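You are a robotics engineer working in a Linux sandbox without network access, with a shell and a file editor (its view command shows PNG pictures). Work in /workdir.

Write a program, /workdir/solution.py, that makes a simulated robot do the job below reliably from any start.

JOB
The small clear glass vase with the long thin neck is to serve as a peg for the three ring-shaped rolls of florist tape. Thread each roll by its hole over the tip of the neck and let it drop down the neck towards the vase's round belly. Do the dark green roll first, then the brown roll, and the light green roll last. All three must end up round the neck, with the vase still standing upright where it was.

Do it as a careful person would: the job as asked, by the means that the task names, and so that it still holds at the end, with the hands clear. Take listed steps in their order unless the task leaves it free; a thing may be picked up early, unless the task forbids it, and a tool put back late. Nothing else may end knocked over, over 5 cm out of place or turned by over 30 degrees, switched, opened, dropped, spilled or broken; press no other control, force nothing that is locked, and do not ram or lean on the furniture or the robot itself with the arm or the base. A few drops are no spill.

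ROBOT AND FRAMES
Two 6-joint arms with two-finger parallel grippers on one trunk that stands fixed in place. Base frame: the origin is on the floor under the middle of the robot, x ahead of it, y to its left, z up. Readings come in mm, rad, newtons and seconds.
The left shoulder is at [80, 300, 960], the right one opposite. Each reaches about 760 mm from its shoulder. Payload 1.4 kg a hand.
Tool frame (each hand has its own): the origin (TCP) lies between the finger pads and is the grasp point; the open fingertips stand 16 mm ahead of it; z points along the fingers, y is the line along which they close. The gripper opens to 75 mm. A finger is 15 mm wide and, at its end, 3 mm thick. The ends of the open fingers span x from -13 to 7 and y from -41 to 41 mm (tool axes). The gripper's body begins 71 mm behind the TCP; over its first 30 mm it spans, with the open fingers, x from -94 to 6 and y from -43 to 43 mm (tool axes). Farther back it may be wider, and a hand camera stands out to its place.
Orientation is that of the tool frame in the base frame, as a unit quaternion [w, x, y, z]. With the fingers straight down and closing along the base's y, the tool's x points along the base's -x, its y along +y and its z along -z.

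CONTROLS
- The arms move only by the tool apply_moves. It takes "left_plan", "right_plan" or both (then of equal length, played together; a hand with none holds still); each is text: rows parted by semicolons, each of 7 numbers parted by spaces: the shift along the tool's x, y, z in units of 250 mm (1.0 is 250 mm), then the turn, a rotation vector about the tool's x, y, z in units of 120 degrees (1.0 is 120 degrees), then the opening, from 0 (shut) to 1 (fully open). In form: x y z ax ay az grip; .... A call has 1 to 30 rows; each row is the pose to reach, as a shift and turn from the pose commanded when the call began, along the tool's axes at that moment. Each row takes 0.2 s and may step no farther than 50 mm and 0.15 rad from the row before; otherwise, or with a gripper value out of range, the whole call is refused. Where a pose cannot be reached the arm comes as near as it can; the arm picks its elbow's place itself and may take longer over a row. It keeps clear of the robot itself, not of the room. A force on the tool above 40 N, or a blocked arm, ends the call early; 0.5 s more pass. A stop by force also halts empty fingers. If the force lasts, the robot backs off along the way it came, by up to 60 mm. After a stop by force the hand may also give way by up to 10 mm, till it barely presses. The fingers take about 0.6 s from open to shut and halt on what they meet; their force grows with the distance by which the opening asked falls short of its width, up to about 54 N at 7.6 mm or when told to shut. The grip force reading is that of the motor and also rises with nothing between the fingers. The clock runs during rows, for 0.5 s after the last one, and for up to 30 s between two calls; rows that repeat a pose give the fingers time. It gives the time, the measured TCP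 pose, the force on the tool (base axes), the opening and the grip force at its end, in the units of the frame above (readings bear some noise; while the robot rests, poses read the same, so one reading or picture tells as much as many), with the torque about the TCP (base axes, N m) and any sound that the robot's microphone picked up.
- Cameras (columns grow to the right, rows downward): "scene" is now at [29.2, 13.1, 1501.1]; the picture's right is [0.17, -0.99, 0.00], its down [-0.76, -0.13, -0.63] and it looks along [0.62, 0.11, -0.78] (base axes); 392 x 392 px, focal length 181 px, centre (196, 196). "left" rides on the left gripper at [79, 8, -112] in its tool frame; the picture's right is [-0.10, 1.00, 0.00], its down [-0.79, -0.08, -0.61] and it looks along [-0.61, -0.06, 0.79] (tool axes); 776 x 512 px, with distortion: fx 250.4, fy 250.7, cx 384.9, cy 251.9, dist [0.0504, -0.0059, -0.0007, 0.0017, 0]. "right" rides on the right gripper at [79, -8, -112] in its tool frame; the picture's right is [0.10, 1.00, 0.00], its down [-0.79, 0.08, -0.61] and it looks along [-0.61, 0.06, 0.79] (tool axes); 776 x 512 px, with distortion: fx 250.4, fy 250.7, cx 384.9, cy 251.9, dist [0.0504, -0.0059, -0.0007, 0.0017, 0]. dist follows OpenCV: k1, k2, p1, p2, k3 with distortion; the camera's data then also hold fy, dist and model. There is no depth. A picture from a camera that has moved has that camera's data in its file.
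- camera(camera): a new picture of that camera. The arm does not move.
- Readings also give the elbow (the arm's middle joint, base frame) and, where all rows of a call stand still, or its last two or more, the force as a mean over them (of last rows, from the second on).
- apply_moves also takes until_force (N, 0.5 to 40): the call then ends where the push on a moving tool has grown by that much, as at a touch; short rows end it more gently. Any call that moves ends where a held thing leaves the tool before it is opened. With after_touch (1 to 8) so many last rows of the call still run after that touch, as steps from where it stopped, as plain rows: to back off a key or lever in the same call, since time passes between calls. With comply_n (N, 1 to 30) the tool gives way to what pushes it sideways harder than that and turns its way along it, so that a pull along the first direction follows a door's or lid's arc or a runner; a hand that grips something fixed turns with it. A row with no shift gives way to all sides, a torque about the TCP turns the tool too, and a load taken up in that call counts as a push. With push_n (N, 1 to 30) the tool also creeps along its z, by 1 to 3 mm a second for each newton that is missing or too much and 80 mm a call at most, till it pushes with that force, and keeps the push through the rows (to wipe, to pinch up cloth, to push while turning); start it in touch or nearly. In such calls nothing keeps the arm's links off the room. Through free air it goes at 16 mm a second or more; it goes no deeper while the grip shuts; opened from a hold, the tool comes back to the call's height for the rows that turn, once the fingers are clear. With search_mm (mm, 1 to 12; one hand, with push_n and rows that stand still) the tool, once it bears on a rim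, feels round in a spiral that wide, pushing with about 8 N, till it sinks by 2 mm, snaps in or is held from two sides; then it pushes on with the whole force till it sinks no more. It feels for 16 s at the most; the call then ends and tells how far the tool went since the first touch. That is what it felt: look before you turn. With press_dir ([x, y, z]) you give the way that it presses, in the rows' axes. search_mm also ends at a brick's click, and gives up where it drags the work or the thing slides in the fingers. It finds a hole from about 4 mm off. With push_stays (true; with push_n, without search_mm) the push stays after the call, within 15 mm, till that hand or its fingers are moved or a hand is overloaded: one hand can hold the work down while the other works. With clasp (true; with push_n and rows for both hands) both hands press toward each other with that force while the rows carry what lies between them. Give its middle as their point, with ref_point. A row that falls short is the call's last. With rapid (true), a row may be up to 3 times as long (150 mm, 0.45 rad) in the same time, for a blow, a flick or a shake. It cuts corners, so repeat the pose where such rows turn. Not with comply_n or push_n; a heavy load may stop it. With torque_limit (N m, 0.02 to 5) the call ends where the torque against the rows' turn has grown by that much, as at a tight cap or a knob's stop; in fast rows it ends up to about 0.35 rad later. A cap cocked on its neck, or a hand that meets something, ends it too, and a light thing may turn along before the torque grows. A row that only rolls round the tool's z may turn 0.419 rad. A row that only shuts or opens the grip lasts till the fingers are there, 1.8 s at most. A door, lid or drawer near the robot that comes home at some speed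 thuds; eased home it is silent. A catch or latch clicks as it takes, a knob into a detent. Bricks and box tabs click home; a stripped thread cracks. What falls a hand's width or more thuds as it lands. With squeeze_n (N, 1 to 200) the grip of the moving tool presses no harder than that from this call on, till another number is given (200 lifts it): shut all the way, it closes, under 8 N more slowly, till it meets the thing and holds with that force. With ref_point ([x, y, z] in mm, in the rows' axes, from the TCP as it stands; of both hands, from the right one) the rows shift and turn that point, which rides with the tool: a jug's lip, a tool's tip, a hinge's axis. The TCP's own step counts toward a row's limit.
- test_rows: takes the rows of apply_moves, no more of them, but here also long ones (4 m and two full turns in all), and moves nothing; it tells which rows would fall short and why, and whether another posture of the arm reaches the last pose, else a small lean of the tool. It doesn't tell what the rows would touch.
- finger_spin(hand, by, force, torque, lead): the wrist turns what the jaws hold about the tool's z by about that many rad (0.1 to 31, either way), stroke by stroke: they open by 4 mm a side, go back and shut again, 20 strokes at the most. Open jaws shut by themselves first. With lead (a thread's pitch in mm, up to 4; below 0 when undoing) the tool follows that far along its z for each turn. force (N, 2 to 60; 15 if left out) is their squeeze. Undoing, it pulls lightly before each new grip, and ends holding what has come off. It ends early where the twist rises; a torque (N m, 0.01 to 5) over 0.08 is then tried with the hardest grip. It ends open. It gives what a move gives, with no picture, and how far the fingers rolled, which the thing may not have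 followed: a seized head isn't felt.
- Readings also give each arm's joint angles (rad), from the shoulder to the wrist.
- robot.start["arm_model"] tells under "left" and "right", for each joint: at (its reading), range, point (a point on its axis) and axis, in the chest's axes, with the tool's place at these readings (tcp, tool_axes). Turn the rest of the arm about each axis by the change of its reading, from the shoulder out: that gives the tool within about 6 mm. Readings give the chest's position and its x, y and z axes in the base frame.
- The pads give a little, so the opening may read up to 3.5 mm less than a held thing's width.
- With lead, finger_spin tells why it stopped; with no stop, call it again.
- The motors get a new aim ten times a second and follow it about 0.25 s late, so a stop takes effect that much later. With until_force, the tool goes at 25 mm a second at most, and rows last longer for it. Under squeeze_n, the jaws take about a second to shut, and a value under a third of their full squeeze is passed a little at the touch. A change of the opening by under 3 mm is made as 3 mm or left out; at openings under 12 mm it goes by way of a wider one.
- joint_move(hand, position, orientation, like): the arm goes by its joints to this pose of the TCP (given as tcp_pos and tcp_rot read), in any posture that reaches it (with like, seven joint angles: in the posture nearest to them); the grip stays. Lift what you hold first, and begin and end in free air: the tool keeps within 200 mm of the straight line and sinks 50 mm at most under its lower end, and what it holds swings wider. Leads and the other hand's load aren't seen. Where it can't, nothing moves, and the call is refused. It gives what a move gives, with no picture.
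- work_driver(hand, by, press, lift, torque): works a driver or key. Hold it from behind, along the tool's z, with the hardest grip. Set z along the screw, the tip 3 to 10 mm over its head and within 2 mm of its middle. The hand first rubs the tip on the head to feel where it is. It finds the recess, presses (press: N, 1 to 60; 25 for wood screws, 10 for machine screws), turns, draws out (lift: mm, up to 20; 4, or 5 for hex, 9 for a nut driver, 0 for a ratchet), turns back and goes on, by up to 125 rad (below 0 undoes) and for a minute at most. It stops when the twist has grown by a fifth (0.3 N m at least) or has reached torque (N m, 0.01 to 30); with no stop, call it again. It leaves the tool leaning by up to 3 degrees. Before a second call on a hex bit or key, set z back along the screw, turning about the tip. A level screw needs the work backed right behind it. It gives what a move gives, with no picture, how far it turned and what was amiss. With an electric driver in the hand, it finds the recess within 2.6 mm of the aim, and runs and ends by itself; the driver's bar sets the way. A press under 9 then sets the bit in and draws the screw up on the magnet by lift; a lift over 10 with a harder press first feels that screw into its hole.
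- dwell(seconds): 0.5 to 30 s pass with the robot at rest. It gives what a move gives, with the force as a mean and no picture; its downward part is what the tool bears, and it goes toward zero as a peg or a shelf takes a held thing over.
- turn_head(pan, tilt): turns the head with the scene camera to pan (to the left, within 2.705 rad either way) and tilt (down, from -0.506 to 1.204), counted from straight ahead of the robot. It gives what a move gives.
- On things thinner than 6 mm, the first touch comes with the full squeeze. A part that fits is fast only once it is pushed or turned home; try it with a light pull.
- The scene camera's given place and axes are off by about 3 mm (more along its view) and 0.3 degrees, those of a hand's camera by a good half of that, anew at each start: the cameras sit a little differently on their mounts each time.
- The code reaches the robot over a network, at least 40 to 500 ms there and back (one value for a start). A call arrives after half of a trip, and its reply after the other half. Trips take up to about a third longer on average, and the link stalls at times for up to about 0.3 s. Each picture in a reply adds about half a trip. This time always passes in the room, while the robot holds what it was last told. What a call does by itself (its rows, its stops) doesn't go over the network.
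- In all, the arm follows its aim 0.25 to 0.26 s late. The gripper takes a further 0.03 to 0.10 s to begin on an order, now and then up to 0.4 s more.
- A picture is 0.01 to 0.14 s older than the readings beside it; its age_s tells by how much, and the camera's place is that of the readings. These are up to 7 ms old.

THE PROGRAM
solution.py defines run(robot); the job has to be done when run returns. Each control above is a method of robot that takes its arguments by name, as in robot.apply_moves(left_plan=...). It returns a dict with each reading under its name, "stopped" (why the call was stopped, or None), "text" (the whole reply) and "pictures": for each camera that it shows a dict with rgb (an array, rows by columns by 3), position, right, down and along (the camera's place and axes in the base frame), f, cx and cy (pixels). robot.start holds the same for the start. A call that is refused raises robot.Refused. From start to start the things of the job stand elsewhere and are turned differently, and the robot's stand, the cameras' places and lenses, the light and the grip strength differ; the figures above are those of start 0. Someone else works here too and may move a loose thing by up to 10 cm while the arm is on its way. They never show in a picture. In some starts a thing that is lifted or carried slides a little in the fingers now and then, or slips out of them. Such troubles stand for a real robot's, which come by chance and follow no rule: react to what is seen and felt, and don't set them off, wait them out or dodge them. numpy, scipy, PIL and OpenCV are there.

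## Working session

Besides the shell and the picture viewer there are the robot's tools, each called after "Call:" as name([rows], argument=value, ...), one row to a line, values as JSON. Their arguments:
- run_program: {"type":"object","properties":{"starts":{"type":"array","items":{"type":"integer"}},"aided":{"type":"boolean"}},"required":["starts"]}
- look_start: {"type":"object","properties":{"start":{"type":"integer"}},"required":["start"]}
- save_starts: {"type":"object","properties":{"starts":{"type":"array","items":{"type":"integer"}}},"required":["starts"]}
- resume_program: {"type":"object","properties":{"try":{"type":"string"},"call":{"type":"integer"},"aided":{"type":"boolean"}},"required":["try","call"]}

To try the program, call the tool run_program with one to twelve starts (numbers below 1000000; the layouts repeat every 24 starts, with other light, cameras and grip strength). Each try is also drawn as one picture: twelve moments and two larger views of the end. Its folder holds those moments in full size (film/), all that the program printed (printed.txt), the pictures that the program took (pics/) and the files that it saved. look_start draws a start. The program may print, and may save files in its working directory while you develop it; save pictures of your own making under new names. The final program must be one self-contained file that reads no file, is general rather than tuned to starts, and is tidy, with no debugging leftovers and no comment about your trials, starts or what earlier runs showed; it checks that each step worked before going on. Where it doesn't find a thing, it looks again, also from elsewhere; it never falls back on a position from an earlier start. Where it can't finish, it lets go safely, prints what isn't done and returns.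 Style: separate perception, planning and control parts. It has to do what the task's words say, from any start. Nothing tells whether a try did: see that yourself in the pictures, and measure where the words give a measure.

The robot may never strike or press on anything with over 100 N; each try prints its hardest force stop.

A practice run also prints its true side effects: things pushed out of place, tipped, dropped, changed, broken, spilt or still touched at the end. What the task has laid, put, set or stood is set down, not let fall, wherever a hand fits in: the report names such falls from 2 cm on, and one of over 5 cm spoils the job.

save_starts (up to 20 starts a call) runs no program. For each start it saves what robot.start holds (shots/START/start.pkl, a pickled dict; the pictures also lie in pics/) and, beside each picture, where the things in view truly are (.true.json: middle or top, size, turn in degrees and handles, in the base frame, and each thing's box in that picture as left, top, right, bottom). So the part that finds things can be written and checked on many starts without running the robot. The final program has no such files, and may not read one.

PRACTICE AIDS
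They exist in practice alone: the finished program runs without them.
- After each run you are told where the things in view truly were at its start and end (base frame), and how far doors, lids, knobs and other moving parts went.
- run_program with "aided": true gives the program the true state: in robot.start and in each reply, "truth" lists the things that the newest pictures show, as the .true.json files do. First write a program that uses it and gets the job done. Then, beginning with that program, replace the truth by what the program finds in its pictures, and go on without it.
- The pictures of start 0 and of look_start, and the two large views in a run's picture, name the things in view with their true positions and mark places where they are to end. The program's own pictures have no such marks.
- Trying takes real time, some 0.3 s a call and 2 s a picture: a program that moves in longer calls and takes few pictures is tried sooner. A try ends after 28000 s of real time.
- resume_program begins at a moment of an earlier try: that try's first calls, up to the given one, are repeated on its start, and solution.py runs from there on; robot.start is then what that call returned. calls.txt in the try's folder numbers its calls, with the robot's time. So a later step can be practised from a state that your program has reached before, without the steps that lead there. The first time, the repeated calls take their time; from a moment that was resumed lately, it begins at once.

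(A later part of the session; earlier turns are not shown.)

View /tmp/z0.png

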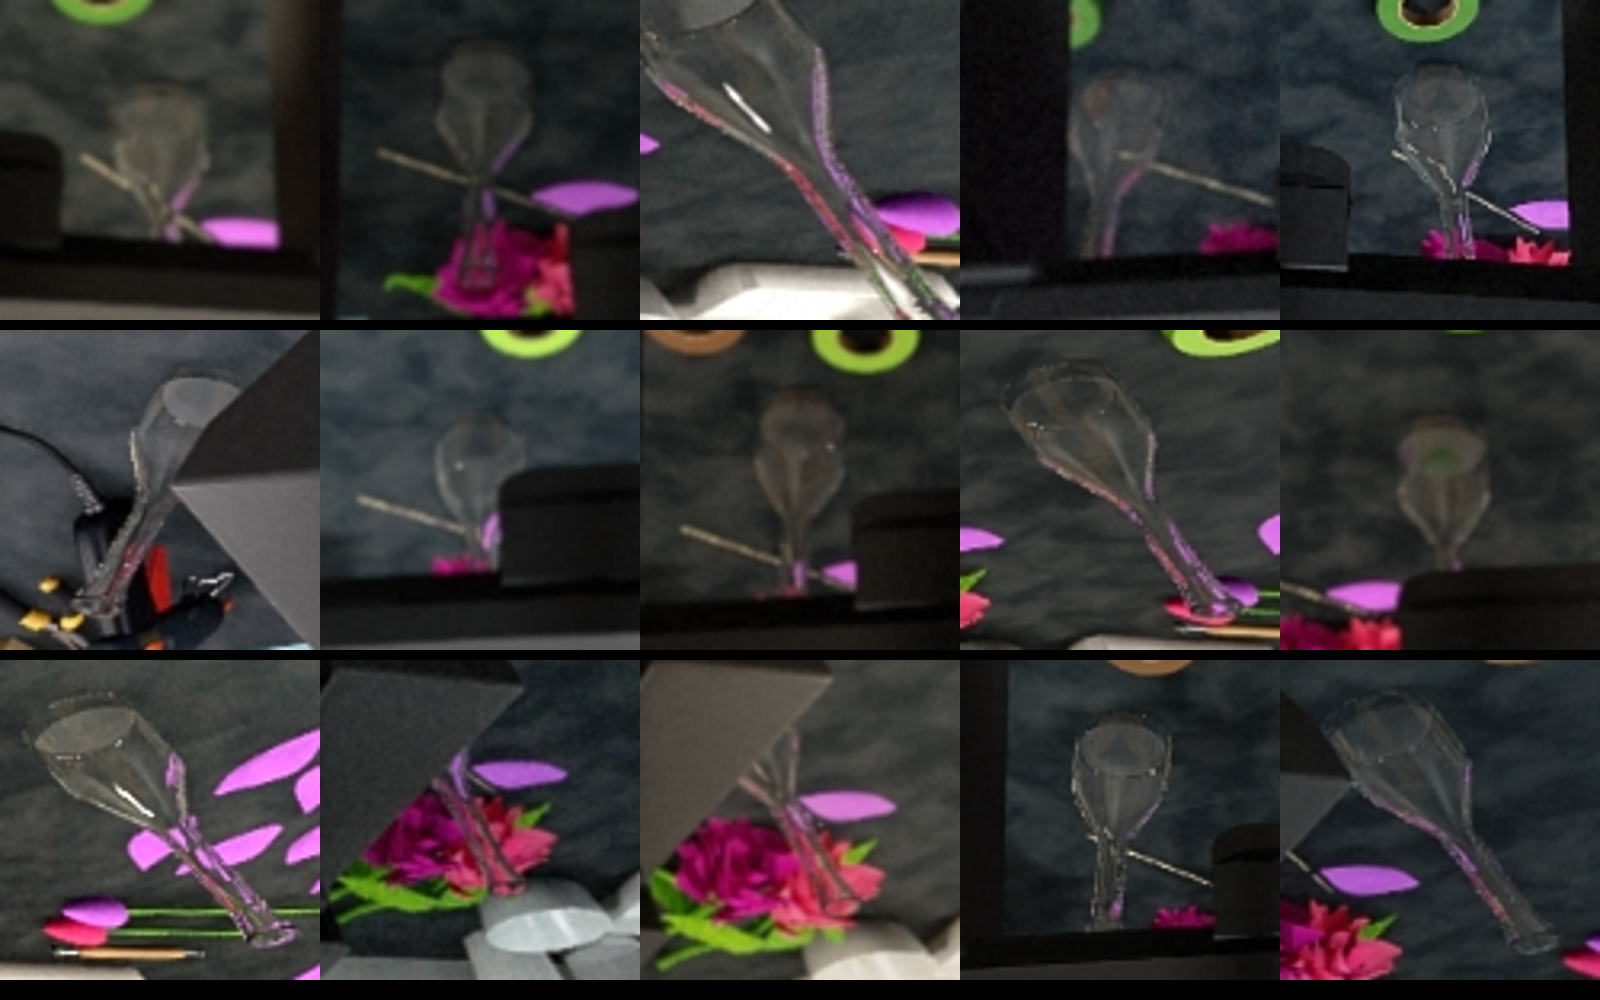

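View /tmp/z1.png

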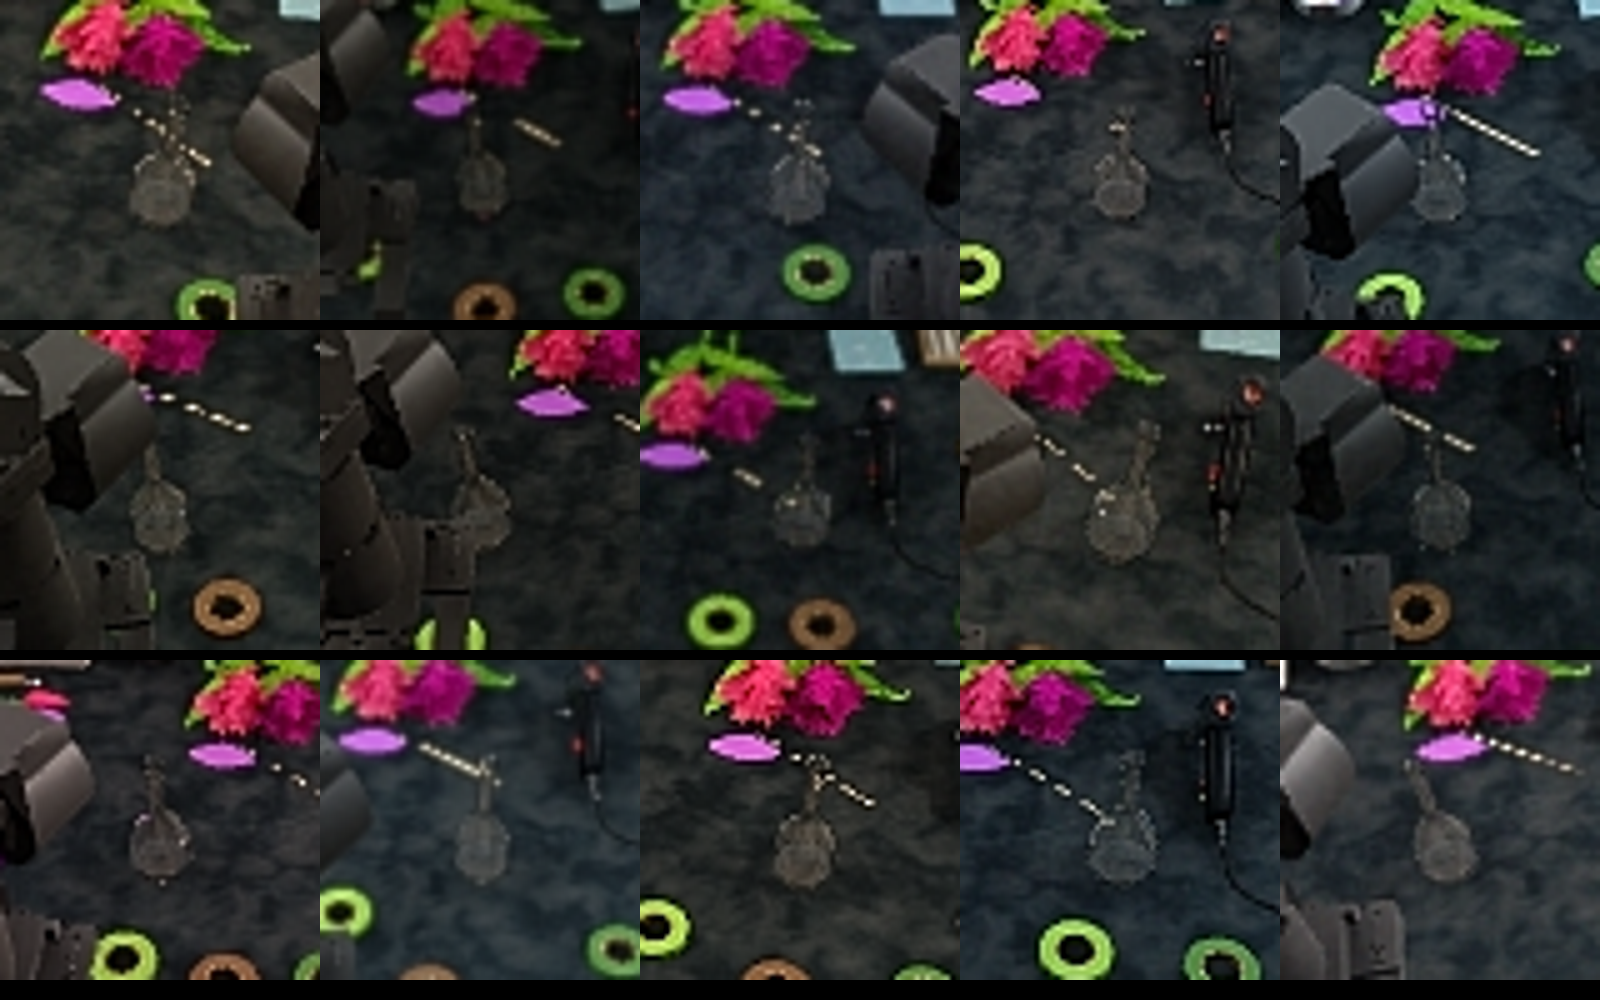

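```bash
mkdir -p /workdir/dev; cd /workdir/dev; cat > explib.py <<'E'
import numpy as np, cv2, pickle, time
from scipy.spatial.transform import Rotation as Rot
np.set_printoptions(precision=1, suppress=True, linewidth=200)
def q2m(q): return Rot.from_quat([q[1],q[2],q[3],q[0]]).as_matrix()
def m2q(R):
    q=Rot.from_matrix(R).as_quat(); return [float(q[3]),float(q[0]),float(q[1]),float(q[2])]
def rz(a): return Rot.from_euler('z',a,degrees=True).as_matrix()
def ry(a): return Rot.from_euler('y',a,degrees=True).as_matrix()
def rx(a): return Rot.from_euler('x',a,degrees=True).as_matrix()
DOWN=np.diag([-1.,1,-1])
def tool(az,pitch,roll=0): return rz(az)@ry(-pitch)@DOWN@rz(roll)
BASE={'left':np.array([60.,300]),'right':np.array([60.,-300])}
def radial(h,p): d=np.array(p[:2])-BASE[h]; return np.degrees(np.arctan2(d[1],d[0]))
class Rig:
    def __init__(s,robot):
        s.r=robot; s.last=robot.start; s.log=[]
        s.cmd={h:s.pose(h) for h in BASE}; s.grip={h:min(1,s.last[h+'_grip_width']/75) for h in BASE}
    def pose(s,h): return np.array(s.last[h+'_tcp_pos'],float),q2m(s.last[h+'_tcp_rot'])
    def rec(s,tag,r):
        if 'left_tcp_pos' in r: s.last=r
        s.log.append((tag,r,dict(s.cmd))); return r
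    def move(s,h,p,R,grip=None,step=40,hold=0,tag='',**kw):
        p0,R0=s.cmd[h]; p=np.array(p,float)
        if grip is not None: s.grip[h]=grip
        d=R0.T@(p-p0); w=Rot.from_matrix(R0.T@R).as_rotvec()
        n=int(max(1,np.ceil(np.linalg.norm(d)/step),np.ceil(np.linalg.norm(w)/0.13)))
        fr=[(i+1)/n for i in range(n)]+[1]*hold
        rows=';'.join(' '.join('%.5f'%v for v in [*(d*f/250),*(w*f/np.radians(120)),s.grip[h]]) for f in fr)
        t=time.time()
        r=s.r.apply_moves(**{h+'_plan':rows},**kw)
        s.cmd[h]=(p,R); s.rec(tag,r)
        pm,Rm=s.pose(h)
        print(tag,h,'t',r['clock'],'cmd',p,'err',pm-p,'rot',np.degrees(Rot.from_matrix(Rm@R.T).as_rotvec()),'F',r[h+'_wrist_force'],'w',r[h+'_grip_width'],'stop',r['stopped'],list(r.get('pictures',{})),'%.1fs'%(time.time()-t))
        return r
    def cam(s,c,tag=''): return s.rec(tag,s.r.camera(camera=c))
    def save(s): pickle.dump(s.log,open('log.pkl','wb'))
E
cat > e1.py <<'E'
def run(robot):
    g=Rig(robot)
    try:
        T={t['name']:np.array(t['centre']) for t in robot.start['truth']}
        print(robot.start['truth'] if isinstance(robot.start['truth'],dict) else T)
        v=T['bud vase']; d=T['dark green florist tape']
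        h='right'; az=radial(h,d)
        r=g.move(h,d+[-60,-20,120],tool(az,25),tag='above'); print(r['text']); print(r.keys())
        r=g.cam('right'); print(r['text']); print(r.keys())
        g.move(h,d+[-20,-10,50],tool(az,25),tag='near'); g.cam('right')
        g.move(h,d+[-20,-10,50],tool(az,40),tag='near40'); g.cam('right')
        g.move('left',[420,150,860],tool(-60,20),tag='observer'); g.cam('left'); g.cam('scene')
        az=radial(h,v); u=np.array([np.cos(np.radians(az)),np.sin(np.radians(az)),0])
        tip=v+[0,0,75]
        g.move(h,tip-u*120+[0,0,40],tool(az,45),tag='up')
        g.move(h,tip-u*80+[0,0,40],tool(az,80),tag='vase80'); g.cam('right')
        g.move(h,tip+[0,0,30],tool(az,80),tag='over80'); g.cam('right')
        g.move('left',[520,140,900],tool(-45,45),tag='observer'); g.cam('left'); g.cam('scene')
        g.move(h,tip-u*80+[0,0,40],tool(az,80),tag='back')
        g.move(h,tip-u*60+[0,0,40],tool(az,90,90),tag='roll+'); g.cam('right'); g.cam('left')
        g.move(h,tip-u*30+[0,0,20],tool(az,90,90),grip=0.16,hold=3,tag='roll+'); g.cam('right'); g.cam('left'); g.cam('scene')
    finally: g.save()
E
cat explib.py e1.py > ../solution.py
```

```text
(no output)
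```

Call:
run_program(starts=[0], aided=true)

```text
start 0: the program ran to its end; ended at 21 s after 25 calls; force stops 0; side effects: bud vase is still touched; picture: runs/003_start0/film.png
truly, at the start (base frame, mm): dark green florist tape middle [547.0, -82.0, 766.0], turned 172.0 degrees; bud vase middle [680.0, -22.0, 835.0], turned 40.0 degrees; florist tape middle [417.0, -48.0, 766.0], turned -52.0 degrees; light green florist tape middle [407.0, 47.0, 766.0], turned 88.0 degrees; crepe petal middle [667.0, 332.0, 761.0], its own corners [[641.0, 320.0, 762.0], [681.0, 311.0, 762.0], [687.0, 347.0, 762.0], [646.0, 352.0, 761.0]], 100% lying open
truly, at the end (base frame, mm): dark green florist tape middle [547.0, -82.0, 766.0], turned 172.0 degrees; bud vase middle [683.0, -21.0, 836.0], turned 40.0 degrees; florist tape middle [417.0, -48.0, 766.0], turned -52.0 degrees; light green florist tape middle [407.0, 47.0, 766.0], turned 88.0 degrees; glue gun switch middle [773.0, -172.0, 797.0], turned to -12.0 degrees (shut -12.0, open 12.0); bamboo skewer middle [813.0, 7.0, 761.0], turned -129.0 degrees; glue gun middle [813.0, -188.0, 821.0], turned -90.0 degrees; glue gun trigger middle [830.0, -188.0, 795.0], turned to -0.0 degrees (shut 0.0, open 18.0); crepe petal middle [837.0, 86.0, 761.0], its own corners [[824.0, 111.0, 762.0], [818.0, 71.0, 762.0], [853.0, 67.0, 762.0], [855.0, 108.0, 762.0]], 100% lying open; magenta paper flower middle [1006.0, -24.0, 793.0], turned -90.0 degrees; wire stand middle [883.0, -188.0, 766.0], turned to 0.1 degrees (shut 0.0, open 95.0); pink paper flower middle [1025.0, 39.0, 792.0], turned -90.0 degrees; crepe petal middle [779.0, 328.0, 762.0], its own corners [[760.0, 307.0, 762.0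], [800.0, 315.0, 761.0], [791.0, 349.0, 761.0], [752.0, 337.0, 762.0]], 100% lying open; pliers handle middle [895.0, -326.0, 767.0], turned to 12.0 degrees (shut 0.0, open 24.0); long-nose pliers middle [918.0, -360.0, 767.0], turned -4.0 degrees
truly, parts that move: pliers handle turns from 0 (shut) to 24 (open) degrees: 12 at the start, 12 to 12 on the way, 12 at the end; glue gun switch turns from -12 (shut) to 12 (open) degrees: -12 at the start, -12 to -12 on the way, -12 at the end; wire stand turns from 0 (shut) to 95 (open) degrees: 0.1 at the start, 0.1 to 0.1 on the way, 0.1 at the end; glue gun trigger turns from 0 (shut) to 18 (open) degrees: -0 at the start, -0 to -0 on the way, -0 at the end
_force: [0.5, 0.3, 0.9]
left_moment: [-0.02, -0.02, 0.0]
left_grip_width: 75.0
left_grasp_force: 0.1
left_joint angles: [0.005, 0.079, 0.0, 1.564, 1.499, 1.574, -0.005]
left_elbow: [101.1, 299.9, 1222.9]
right_tcp_pos: [483.2, -102.8, 887.4]
right_tcp_rot: [0.21, -0.204, 0.955, 0.041]
right_wrist_force: [-7.0, -3.0, -0.8]
right_moment: [-0.08, 0.04, -0.07]
right_grip_width: 75.0
right_grasp_force: 0.1
right_joint angles: [0.44, 0.565, 0.0, 1.482, 0.663, 1.587, 0.016]
right_elbow: [205.9, -231.1, 1183.0]
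right joints allow a turn about the tool's z of: [2.094, -2.094]
chest position: [0.1, -0.1, 960.1]
chest axes: [[1.0, 0.0, 0.0], [0.0, 1.0, 0.0], [0.0, 0.0, 1.0]]
head pan, tilt: [0.173, 0.887]
dict_keys(['stopped', 'text', 'clock', 'left_tcp_pos', 'left_tcp_rot', 'left_wrist_force', 'left_moment', 'left_grip_width', 'left_grasp_force', 'left_joint angles', 'left_elbow', 'right_tcp_pos', 'right_tcp_rot', 'right_wrist_force', 'right_moment', 'right_grip_width', 'right_grasp_force', 'right_joint angles', 'right_elbow', "right joints allow a turn about the tool's z of", 'chest position', 'chest axes', 'head pan, tilt', 'truth', 'pictures'])
taken
dict_keys(['stopped', 'text', 'taken', 'truth', 'pictures'])
near right t 3.4 cmd [527. -92. 816.] err [-2.3  0.2  3.3] rot [-0.5 -0.  -0.2] F [-8.4, -2.9, -0.3] w 75.0 stop None [] 0.4s
near40 right t 4.9 cmd [527. -92. 816.] err [-0.9  0.6 -4.3] rot [-0.3  0.5 -0.2] F [6.2, 3.3, -1.1] w 75.0 stop None [] 0.5s
observer left t 7.5 cmd [420. 150. 860.] err [-1.4  2.1  2.1] rot [0.2 0.  0.5] F [-3.0, 2.0, 1.4] w 75.0 stop None [] 0.8s
up right t 9.3 cmd [570.5 -71.1 950. ] err [ 0.3 -1.6 -2.7] rot [-0.1 -0.1  0. ] F [2.0, 0.5, -0.7] w 75.0 stop None [] 0.6s
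vase80 right t 11.0 cmd [607.  -54.7 950. ] err [ 1.6  0.2 11.3] rot [ 0.2 -1.  -0.2] F [-2.1, -2.3, 2.0] w 75.0 stop None [] 0.7s
over80 right t 12.4 cmd [680. -22. 940.] err [-0.6 -2.2  7. ] rot [ 0.1 -0.8 -0.2] F [-10.6, -4.7, 0.2] w 75.0 stop None [] 0.6s
observer left t 14.0 cmd [520. 140. 900.] err [-3.8  0.4  1.4] rot [ 0.4 -0.  -0.4] F [-4.8, 1.0, 0.0] w 75.0 stop None [] 0.5s
back right t 15.6 cmd [607.  -54.7 950. ] err [ 1.4 -0.3 -4.9] rot [-0.4  0.7 -0.3] F [6.3, 2.7, -2.3] w 75.0 stop None [] 0.5s
roll+ right t 18.8 cmd [625.3 -46.5 950. ] err [-3.   0.3  0.2] rot [-0.8  0.4  0.3] F [-6.4, -2.1, 3.9] w 75.0 stop None [] 1.3s
roll+ right t 20.7 cmd [652.6 -34.3 930. ] err [-1.7 -2.   5.6] rot [-0.1 -0.5 -0.1] F [-5.0, -1.7, 2.3] w 12.0 stop None [] 0.8s
```

```bash
cd /workdir; ls -R runs/003_start0 | head -70; cat runs/003_start0/calls.txt | cut -c1-150; head -5 runs/003_start0/printed.txt | cut -c1-600
```

```text
runs/003_start0:
calls.txt
film
film.png
log.pkl
pics
printed.txt
solution.py

runs/003_start0/film:
00_0s.png
01_5s.png
02_5s.png
03_8s.png
04_14s.png
05_14s.png
06_14s.png
07_14s.png
08_21s.png
09_21s.png
10_21s.png
11_21s.png

runs/003_start0/pics:
000_left.json
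000_left.png
000_right.json
000_right.png
000_scene.json
000_scene.png
002_right.json
002_right.png
004_right.json
004_right.png
006_right.json
006_right.png
009_left.json
009_left.png
010_scene.json
010_scene.png
013_right.json
013_right.png
015_right.json
015_right.png
018_left.json
018_left.png
019_scene.json
019_scene.png
022_right.json
022_right.png
023_left.json
023_left.png
026_right.json
026_right.png
027_left.json
027_left.png
028_scene.json
028_scene.png
1 2.0 s apply_moves
2 2.1 s camera
3 3.4 s apply_moves
4 3.6 s camera
5 4.9 s apply_moves
6 5.0 s camera
7 7.5 s apply_moves
8 7.7 s camera
9 7.8 s camera
10 9.3 s apply_moves
11 11.0 s apply_moves
12 11.1 s camera
13 12.4 s apply_moves
14 12.5 s camera
15 14.0 s apply_moves
16 14.1 s camera
17 14.3 s camera
18 15.6 s apply_moves
19 18.8 s apply_moves
20 19.0 s camera
21 19.1 s camera
22 20.7 s apply_moves
23 20.8 s camera
24 21.0 s camera
25 21.2 s camera
{'dark green florist tape': array([547., -82., 766.]), 'bud vase': array([680., -22., 835.]), 'florist tape': array([417., -48., 766.]), 'light green florist tape': array([407.,  47., 766.]), 'crepe petal': array([667., 332., 761.])}
above right t 2.0 cmd [ 487. -102.  886.] err [-3.8 -0.8  1.4] rot [-0.5  0.1 -0.1] F [-7.0, -3.0, -0.8] w 75.0 stop None [] 0.7s
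clock: 2.0
left_tcp_pos: [305.4, 299.3, 1024.9]
left_tcp_rot: [0.0, 0.005, 1.0, 0.002]
```

View /workdir/runs/003_start0/film.png

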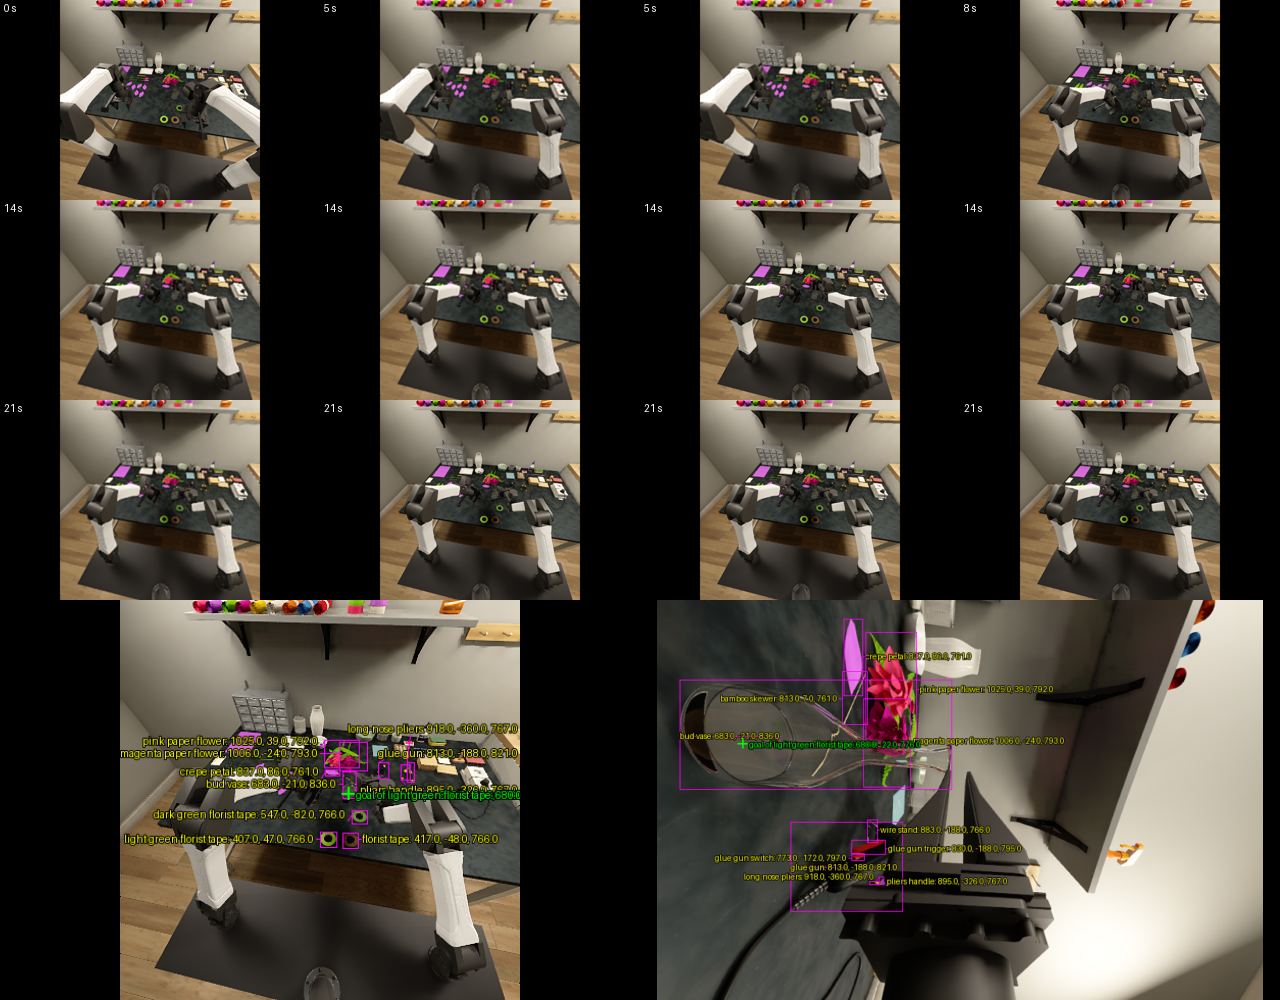

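```bash
cd /workdir; cat > dev/mont.py <<'E'
import sys
from PIL import Image, ImageDraw
out=sys.argv[1]; cols=int(sys.argv[2]); sc=float(sys.argv[3]); fs=sys.argv[4:]
ims=[Image.open(f).convert('RGB') for f in fs]
w=int(max(i.width for i in ims)*sc);h=int(max(i.height for i in ims)*sc)
W=Image.new('RGB',(w*cols,h*((len(ims)+cols-1)//cols)))
for k,(f,i) in enumerate(zip(fs,ims)):
    i=i.resize((int(i.width*sc),int(i.height*sc)),Image.LANCZOS); ImageDraw.Draw(i).text((3,3),f.split('/')[-1],fill='yellow')
    W.paste(i,(w*(k%cols),h*(k//cols)))
W.save(out)
E
cd runs/003_start0/pics; python3 ../../../dev/mont.py /tmp/a.png 2 1 004_right.png 006_right.png 009_left.png 013_right.png;  python3 ../../../dev/mont.py /tmp/b.png 2 1 015_right.png 018_left.png 022_right.png 027_left.png
```

```text
(no output)
```

View /tmp/a.png

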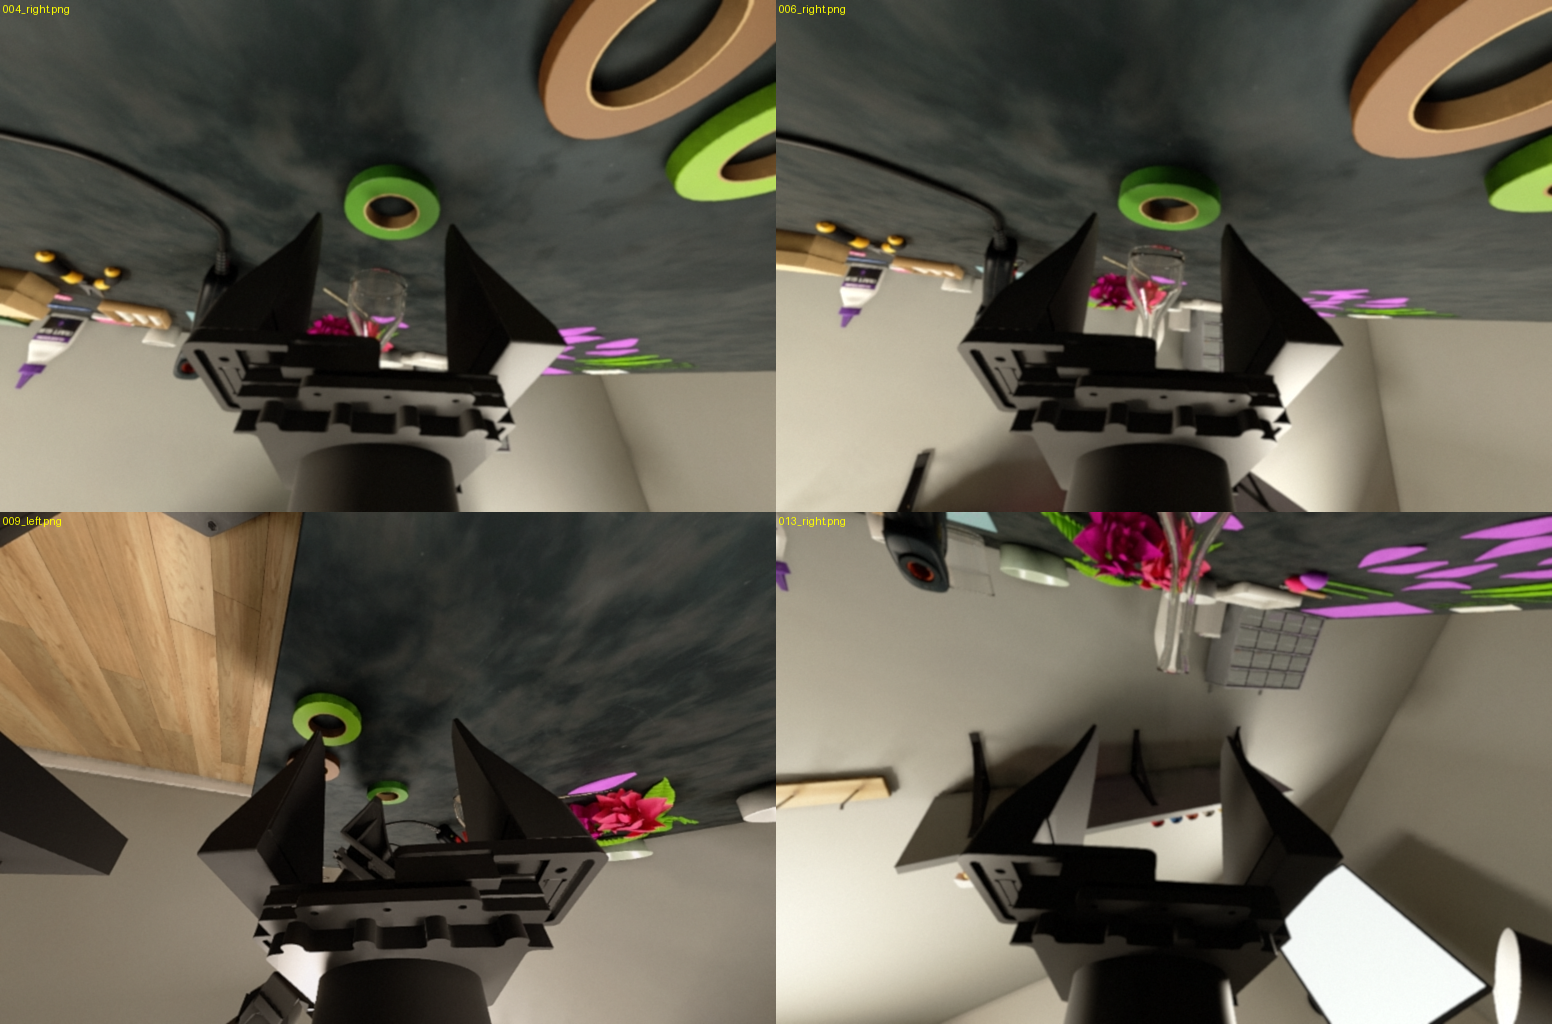

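View /tmp/b.png

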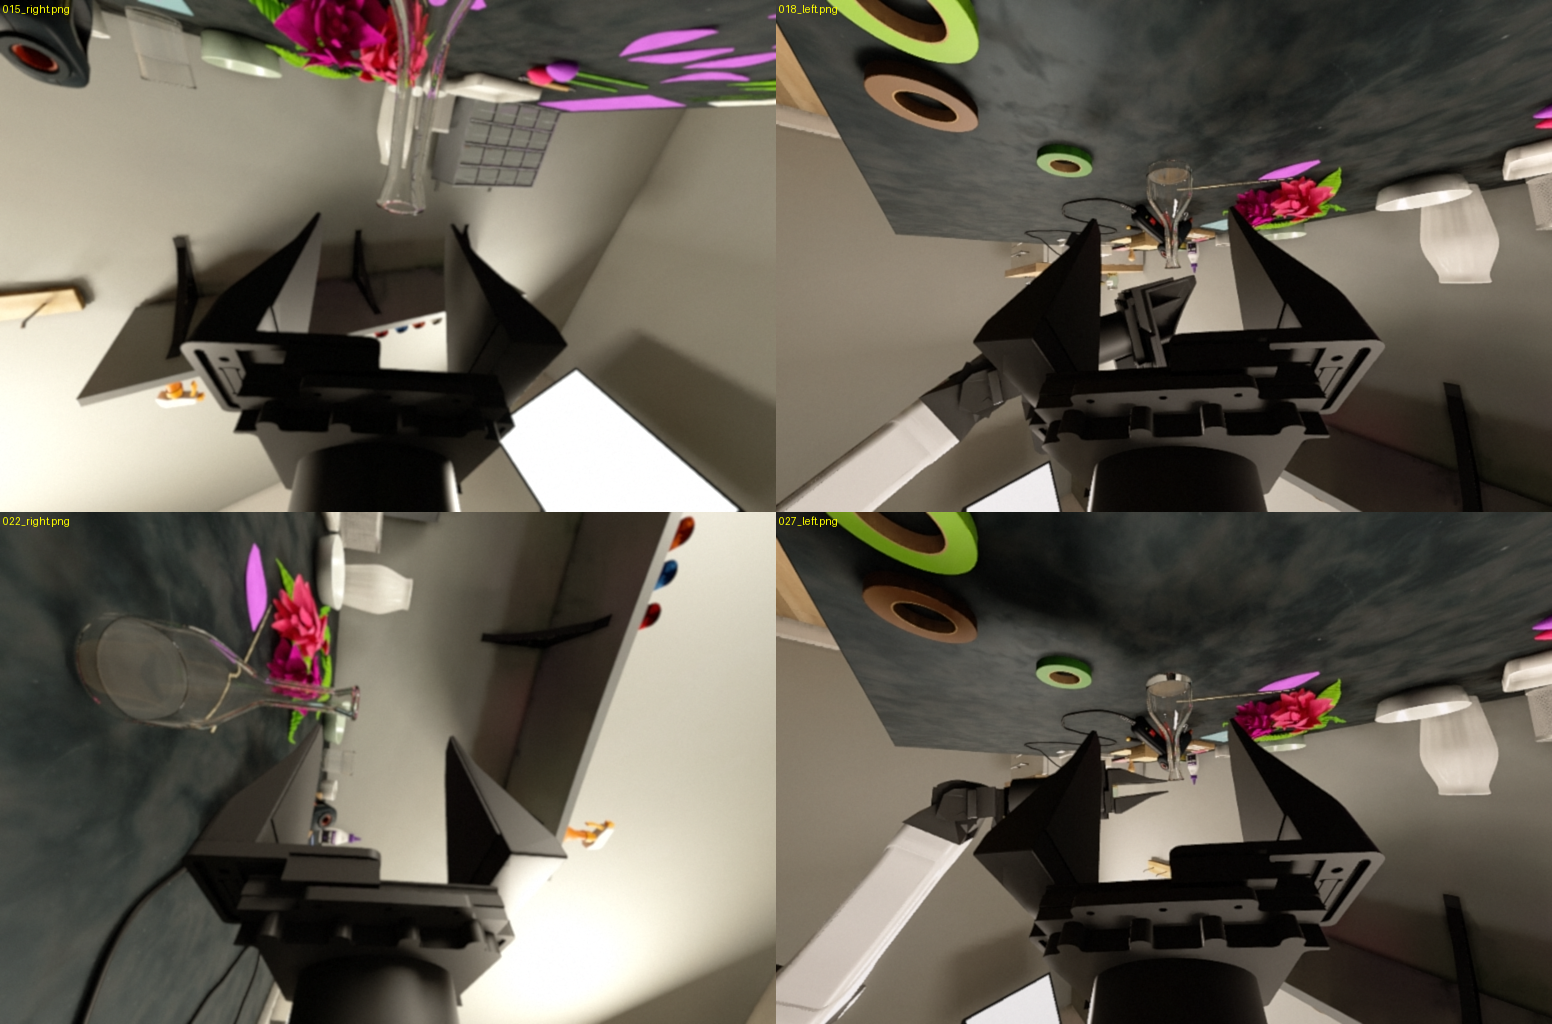

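```bash
cd /workdir/dev; cat > e2.py <<'E'
def run(robot):
    g=Rig(robot)
    try:
        T={t['name']:np.array(t['centre']) for t in robot.start['truth']}
        g.move('left',[300,330,1000],tool(0,10),tag='park')
        g.move('right',[300,-330,1000],tool(0,10),tag='park')
        r=g.rec('head',robot.turn_head(pan=0.0,tilt=0.9)); print(list(r.get('pictures',{})))
        r=g.cam('scene','scene')
        T={t['name']:np.array(t['centre']) for t in r['truth']}
        v=T['bud vase']
        c=np.mean([T[k] for k in T if 'tape' in k],0)
        for h in ['right','left']:
            sg=1 if h=='left' else -1
            for (p,daz,th) in [([400,60*sg,980],0,0),([420,60*sg,900],0,20),([450,150*sg,900],-20*sg,20),([450,0,860],0,35),([450,0,920],10*sg,35),([460,60*sg,840],0,45),([420,120*sg,850],-20*sg,35),([400,60*sg,1000],0,15)]:
                g.move(h,p,tool(radial(h,p)+daz,th),tag='cal'); g.cam(h,'cal')
            g.move(h,[300,330*sg,1000],tool(0,10),tag='park')
        # stiction
        h='right'; p=np.array([600.,-150,980]); R=tool(radial(h,p),65)
        g.move(h,p,R,tag='st')
        for d in [[0,0,-2]]*6+[[0,0,2]]*8+[[0,2,0]]*4+[[0,-2,0]]*6+[[2,0,0]]*5+[[-2,0,0]]*6:
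            p=p+d; g.move(h,p,R,tag='st%s'%d)
        # look at right gripper from the side
        g.move('right',[480,-130,950],tool(0,45),tag='show')
        g.move('left',[400,60,1000],tool(-80,30),tag='show'); g.cam('left','show')
        g.move('left',[400,60,900],tool(-80,30),tag='show'); g.cam('left','show')
    finally: g.save()
E
cat explib.py e2.py > ../solution.py
```

```text
(no output)
```

Call:
run_program(starts=[2,12], aided=true)

```text
start 2: the program ran to its end; ended at 96 s after 79 calls; force stops 0; side effects: none; picture: runs/004_start2/film.png
truly, at the start (base frame, mm): dark green florist tape middle [569.0, -18.0, 766.0], turned 30.0 degrees; bud vase middle [670.0, 4.0, 835.0], turned -180.0 degrees; florist tape middle [403.0, 30.0, 766.0], turned 73.0 degrees; light green florist tape middle [472.0, 211.0, 766.0], turned 155.0 degrees
truly, at the end (base frame, mm): dark green florist tape middle [569.0, -18.0, 766.0], turned 30.0 degrees; bud vase middle [670.0, 4.0, 835.0], turned -180.0 degrees; florist tape middle [403.0, 30.0, 766.0], turned 73.0 degrees; light green florist tape middle [472.0, 211.0, 766.0], turned 155.0 degrees; glue gun switch middle [773.0, -122.0, 797.0], turned to -12.0 degrees (shut -12.0, open 12.0); glue gun middle [813.0, -138.0, 821.0], turned -90.0 degrees; glue gun trigger middle [830.0, -138.0, 795.0], turned to -0.0 degrees (shut 0.0, open 18.0); glue gun cord middle [718.0, -424.0, 768.0]; crepe petal middle [667.0, 382.0, 761.0], its own corners [[641.0, 370.0, 762.0], [681.0, 361.0, 762.0], [687.0, 397.0, 762.0], [646.0, 402.0, 761.0]], 100% lying open; bamboo skewer middle [813.0, 57.0, 761.0], turned -129.0 degrees
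truly, parts that move: glue gun switch turns from -12 (shut) to 12 (open) degrees: -12 at the start, -12 to -12 on the way, -12 at the end; wire stand turns from 0 (shut) to 95 (open) degrees: 0.1 at the start, 0.1 to 0.1 on the way, 0.1 at the end; glue gun trigger turns from 0 (shut) to 18 (open) degrees: -0 at the start, -0 to -0 on the way, -0 at the end; pliers handle turns from 0 (shut) to 24 (open) degrees: 12 at the start, 12 to 12 on the way, 12 at the end
 0.4, 0.2] w 75.0 stop None [] 0.4s
st[0, -2, 0] right t 72.5 cmd [ 600. -148.  984.] err [-15.9 -37.3  -1.1] rot [ 0.4 -0.7 -3.8] F [2.3, 1.1, 0.1] w 75.0 stop None [] 0.4s
st[0, -2, 0] right t 73.5 cmd [ 600. -150.  984.] err [-16.  -37.   -1.4] rot [ 0.4 -0.7 -3.9] F [4.3, 1.5, -0.7] w 75.0 stop None [] 0.4s
st[0, -2, 0] right t 74.6 cmd [ 600. -152.  984.] err [-15.7 -37.   -1.5] rot [ 0.4 -0.6 -3.9] F [0.7, 2.2, 0.0] w 75.0 stop None [] 0.4s
st[0, -2, 0] right t 75.8 cmd [ 600. -154.  984.] err [-15.8 -37.2  -2. ] rot [ 0.4 -0.6 -3.9] F [4.3, 1.0, 1.2] w 75.0 stop None [] 0.5s
st[2, 0, 0] right t 76.8 cmd [ 602. -154.  984.] err [-17.7 -37.6  -2.1] rot [ 0.6 -0.5 -3.9] F [0.1, 0.9, -0.6] w 75.0 stop None [] 0.4s
st[2, 0, 0] right t 77.9 cmd [ 604. -154.  984.] err [-19.2 -38.2  -2.1] rot [ 0.6 -0.5 -3.9] F [-4.9, 0.4, -0.4] w 75.0 stop None [] 0.3s
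st[2, 0, 0] right t 79.0 cmd [ 606. -154.  984.] err [-19.5 -38.2   1.4] rot [ 0.6 -1.  -3.9] F [-3.8, 0.4, -1.0] w 75.0 stop None [] 0.4s
st[2, 0, 0] right t 80.1 cmd [ 608. -154.  984.] err [-19.9 -37.8   4. ] rot [ 0.7 -1.4 -3.9] F [-3.9, 0.0, -0.2] w 75.0 stop None [] 0.4s
st[2, 0, 0] right t 81.2 cmd [ 610. -154.  984.] err [-19.2 -38.5   4.6] rot [ 0.7 -1.5 -3.9] F [-3.9, 0.6, 0.1] w 75.0 stop None [] 0.5s
st[-2, 0, 0] right t 82.3 cmd [ 608. -154.  984.] err [-17.3 -38.4   4.8] rot [ 0.7 -1.5 -3.9] F [-3.0, -0.2, -0.3] w 75.0 stop None [] 0.4s
st[-2, 0, 0] right t 83.4 cmd [ 606. -154.  984.] err [-15.4 -38.    4.8] rot [ 0.7 -1.5 -3.9] F [0.6, 0.4, 0.2] w 75.0 stop None [] 0.4s
st[-2, 0, 0] right t 84.5 cmd [ 604. -154.  984.] err [-15.2 -38.1   1.9] rot [ 0.7 -1.  -3.8] F [5.4, 0.5, 0.7] w 75.0 stop None [] 0.4s
st[-2, 0, 0] right t 85.5 cmd [ 602. -154.  984.] err [-15.6 -38.9  -2.1] rot [ 0.6 -0.5 -3.9] F [4.5, 0.5, -1.2] w 75.0 stop None [] 0.3s
st[-2, 0, 0] right t 86.6 cmd [ 600. -154.  984.] err [-15.1 -38.6  -1.4] rot [ 0.5 -0.6 -3.8] F [4.6, 1.6, 0.3] w 75.0 stop None [] 0.5s
st[-2, 0, 0] right t 87.7 cmd [ 598. -154.  984.] err [-15.4 -38.5  -2.9] rot [ 0.4 -0.4 -3.7] F [5.0, 1.3, -0.2] w 75.0 stop None [] 0.4s
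show right t 89.4 cmd [ 480. -130.  950.] err [-12.9 -31.6  -2.5] rot [ 0.4 -0.7 -3.3] F [0.3, 0.2, -1.5] w 75.0 stop None [] 0.6s
show left t 92.9 cmd [ 400.   60. 1000.] err [-11.3  28.3   1.4] rot [-0.4 -1.1  3.9] F [0.1, 0.3, -0.1] w 75.0 stop None [] 1.2s
show left t 94.9 cmd [400.  60. 900.] err [-8.4 26.1  4.7] rot [-0.4 -1.5  3.9] F [0.7, -0.1, 2.3] w 75.0 stop None [] 0.5s

start 12: the program ran to its end; ended at 72 s after 79 calls; force stops 0; side effects: none; picture: runs/004_start12/film.png
truly, at the start (base frame, mm): dark green florist tape middle [537.0, -163.0, 766.0], turned 59.0 degrees; bud vase middle [699.0, -39.0, 835.0], turned -167.0 degrees; florist tape middle [529.0, -19.0, 766.0], turned -55.0 degrees; light green florist tape middle [594.0, 109.0, 766.0], turned 111.0 degrees
truly, at the end (base frame, mm): dark green florist tape middle [537.0, -163.0, 766.0], turned 59.0 degrees; bud vase middle [699.0, -39.0, 835.0], turned -167.0 degrees; florist tape middle [529.0, -19.0, 766.0], turned -55.0 degrees; light green florist tape middle [594.0, 109.0, 766.0], turned 111.0 degrees; glue gun switch middle [823.0, -222.0, 797.0], turned to -12.0 degrees (shut -12.0, open 12.0); crepe petal middle [717.0, 282.0, 761.0], its own corners [[691.0, 270.0, 762.0], [731.0, 261.0, 762.0], [737.0, 297.0, 762.0], [696.0, 302.0, 761.0]], 100% lying open; glue gun middle [863.0, -238.0, 821.0], turned -90.0 degrees; crepe petal middle [728.0, 342.0, 762.0], its own corners [[708.0, 322.0, 762.0], [748.0, 328.0, 761.0], [741.0, 362.0, 761.0], [702.0, 353.0, 762.0]], 100% lying open; glue gun trigger middle [880.0, -238.0, 795.0], turned to -0.0 degrees (shut 0.0, open 18.0)
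truly, parts that move: glue gun switch turns from -12 (shut) to 12 (open) degrees: -12 at the start, -12 to -12 on the way, -12 at the end; glue gun trigger turns from 0 (shut) to 18 (open) degrees: -0 at the start, -0 to -0 on the way, -0 at the end; wire stand turns from 0 (shut) to 95 (open) degrees: 0.1 at the start, 0.1 to 0.1 on the way, 0.1 at the end
-0.6] w 75.1 stop None [] 0.3s
st[0, -2, 0] right t 53.8 cmd [ 600. -148.  984.] err [-16.6 -38.9   2.5] rot [ 0.3 -1.2 -3.7] F [-0.2, 0.5, -0.9] w 75.1 stop None [] 0.3s
st[0, -2, 0] right t 54.6 cmd [ 600. -150.  984.] err [-16.2 -38.7   2.5] rot [ 0.3 -1.2 -3.8] F [2.5, 0.6, -1.1] w 75.1 stop None [] 0.3s
st[0, -2, 0] right t 55.5 cmd [ 600. -152.  984.] err [-15.9 -38.1   2.7] rot [ 0.4 -1.2 -3.9] F [5.5, 1.6, -0.3] w 75.1 stop None [] 0.3s
st[0, -2, 0] right t 56.3 cmd [ 600. -154.  984.] err [-15.3 -38.4   2.8] rot [ 0.5 -1.1 -4. ] F [4.1, 1.7, -0.1] w 75.1 stop None [] 0.2s
st[2, 0, 0] right t 57.1 cmd [ 602. -154.  984.] err [-17.2 -38.8   2.6] rot [ 0.5 -1.1 -4. ] F [1.9, 1.1, -0.5] w 75.1 stop None [] 0.3s
st[2, 0, 0] right t 58.0 cmd [ 604. -154.  984.] err [-19.1 -39.9   2.2] rot [ 0.5 -1.1 -4. ] F [-2.0, 0.3, -1.6] w 75.1 stop None [] 0.4s
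st[2, 0, 0] right t 58.8 cmd [ 606. -154.  984.] err [-19.7 -39.9   4.7] rot [ 0.6 -1.3 -4.1] F [-3.4, -0.7, -0.9] w 75.1 stop None [] 0.3s
st[2, 0, 0] right t 59.6 cmd [ 608. -154.  984.] err [-19.5 -39.5   7.7] rot [ 0.8 -1.6 -4. ] F [-4.9, -0.4, -0.9] w 75.1 stop None [] 0.3s
st[2, 0, 0] right t 60.5 cmd [ 610. -154.  984.] err [-20.  -40.6   7.7] rot [ 0.8 -1.8 -4. ] F [-4.4, -0.1, -1.5] w 75.1 stop None [] 0.3s
st[-2, 0, 0] right t 61.3 cmd [ 608. -154.  984.] err [-18.  -40.6   7.9] rot [ 0.8 -1.8 -4. ] F [-0.9, 0.2, 0.7] w 75.1 stop None [] 0.3s
st[-2, 0, 0] right t 62.1 cmd [ 606. -154.  984.] err [-16.4 -40.5   7.8] rot [ 0.8 -1.6 -4. ] F [3.6, 0.2, -0.2] w 75.1 stop None [] 0.3s
st[-2, 0, 0] right t 63.0 cmd [ 604. -154.  984.] err [-15.5 -40.4   6. ] rot [ 0.6 -1.4 -4. ] F [3.4, 0.7, 1.0] w 75.1 stop None [] 0.3s
st[-2, 0, 0] right t 63.8 cmd [ 602. -154.  984.] err [-16.3 -40.3   1.4] rot [ 0.5 -0.8 -4. ] F [5.4, 0.2, 0.4] w 75.1 stop None [] 0.4s
st[-2, 0, 0] right t 64.6 cmd [ 600. -154.  984.] err [-15.3 -41.1   0.3] rot [ 0.5 -0.7 -4. ] F [5.3, 1.8, 1.7] w 75.1 stop None [] 0.3s
st[-2, 0, 0] right t 65.4 cmd [ 598. -154.  984.] err [-16.  -40.7  -1.1] rot [ 0.5 -0.4 -4. ] F [3.9, 0.3, -0.3] w 75.1 stop None [] 0.3s
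show right t 66.9 cmd [ 480. -130.  950.] err [-13.6 -30.9   0.1] rot [ 0.3 -1.2 -3.4] F [5.9, 3.2, 0.1] w 75.1 stop None [] 0.5s
show left t 69.9 cmd [ 400.   60. 1000.] err [-12.   31.1   1.5] rot [-0.  -1.3  4.2] F [-3.9, 2.8, -1.6] w 75.1 stop None [] 1.1s
show left t 71.3 cmd [400.  60. 900.] err [-6.2 27.   7.4] rot [-0.3 -2.   4.2] F [0.7, 0.1, 2.8] w 75.1 stop None [] 0.5s
```

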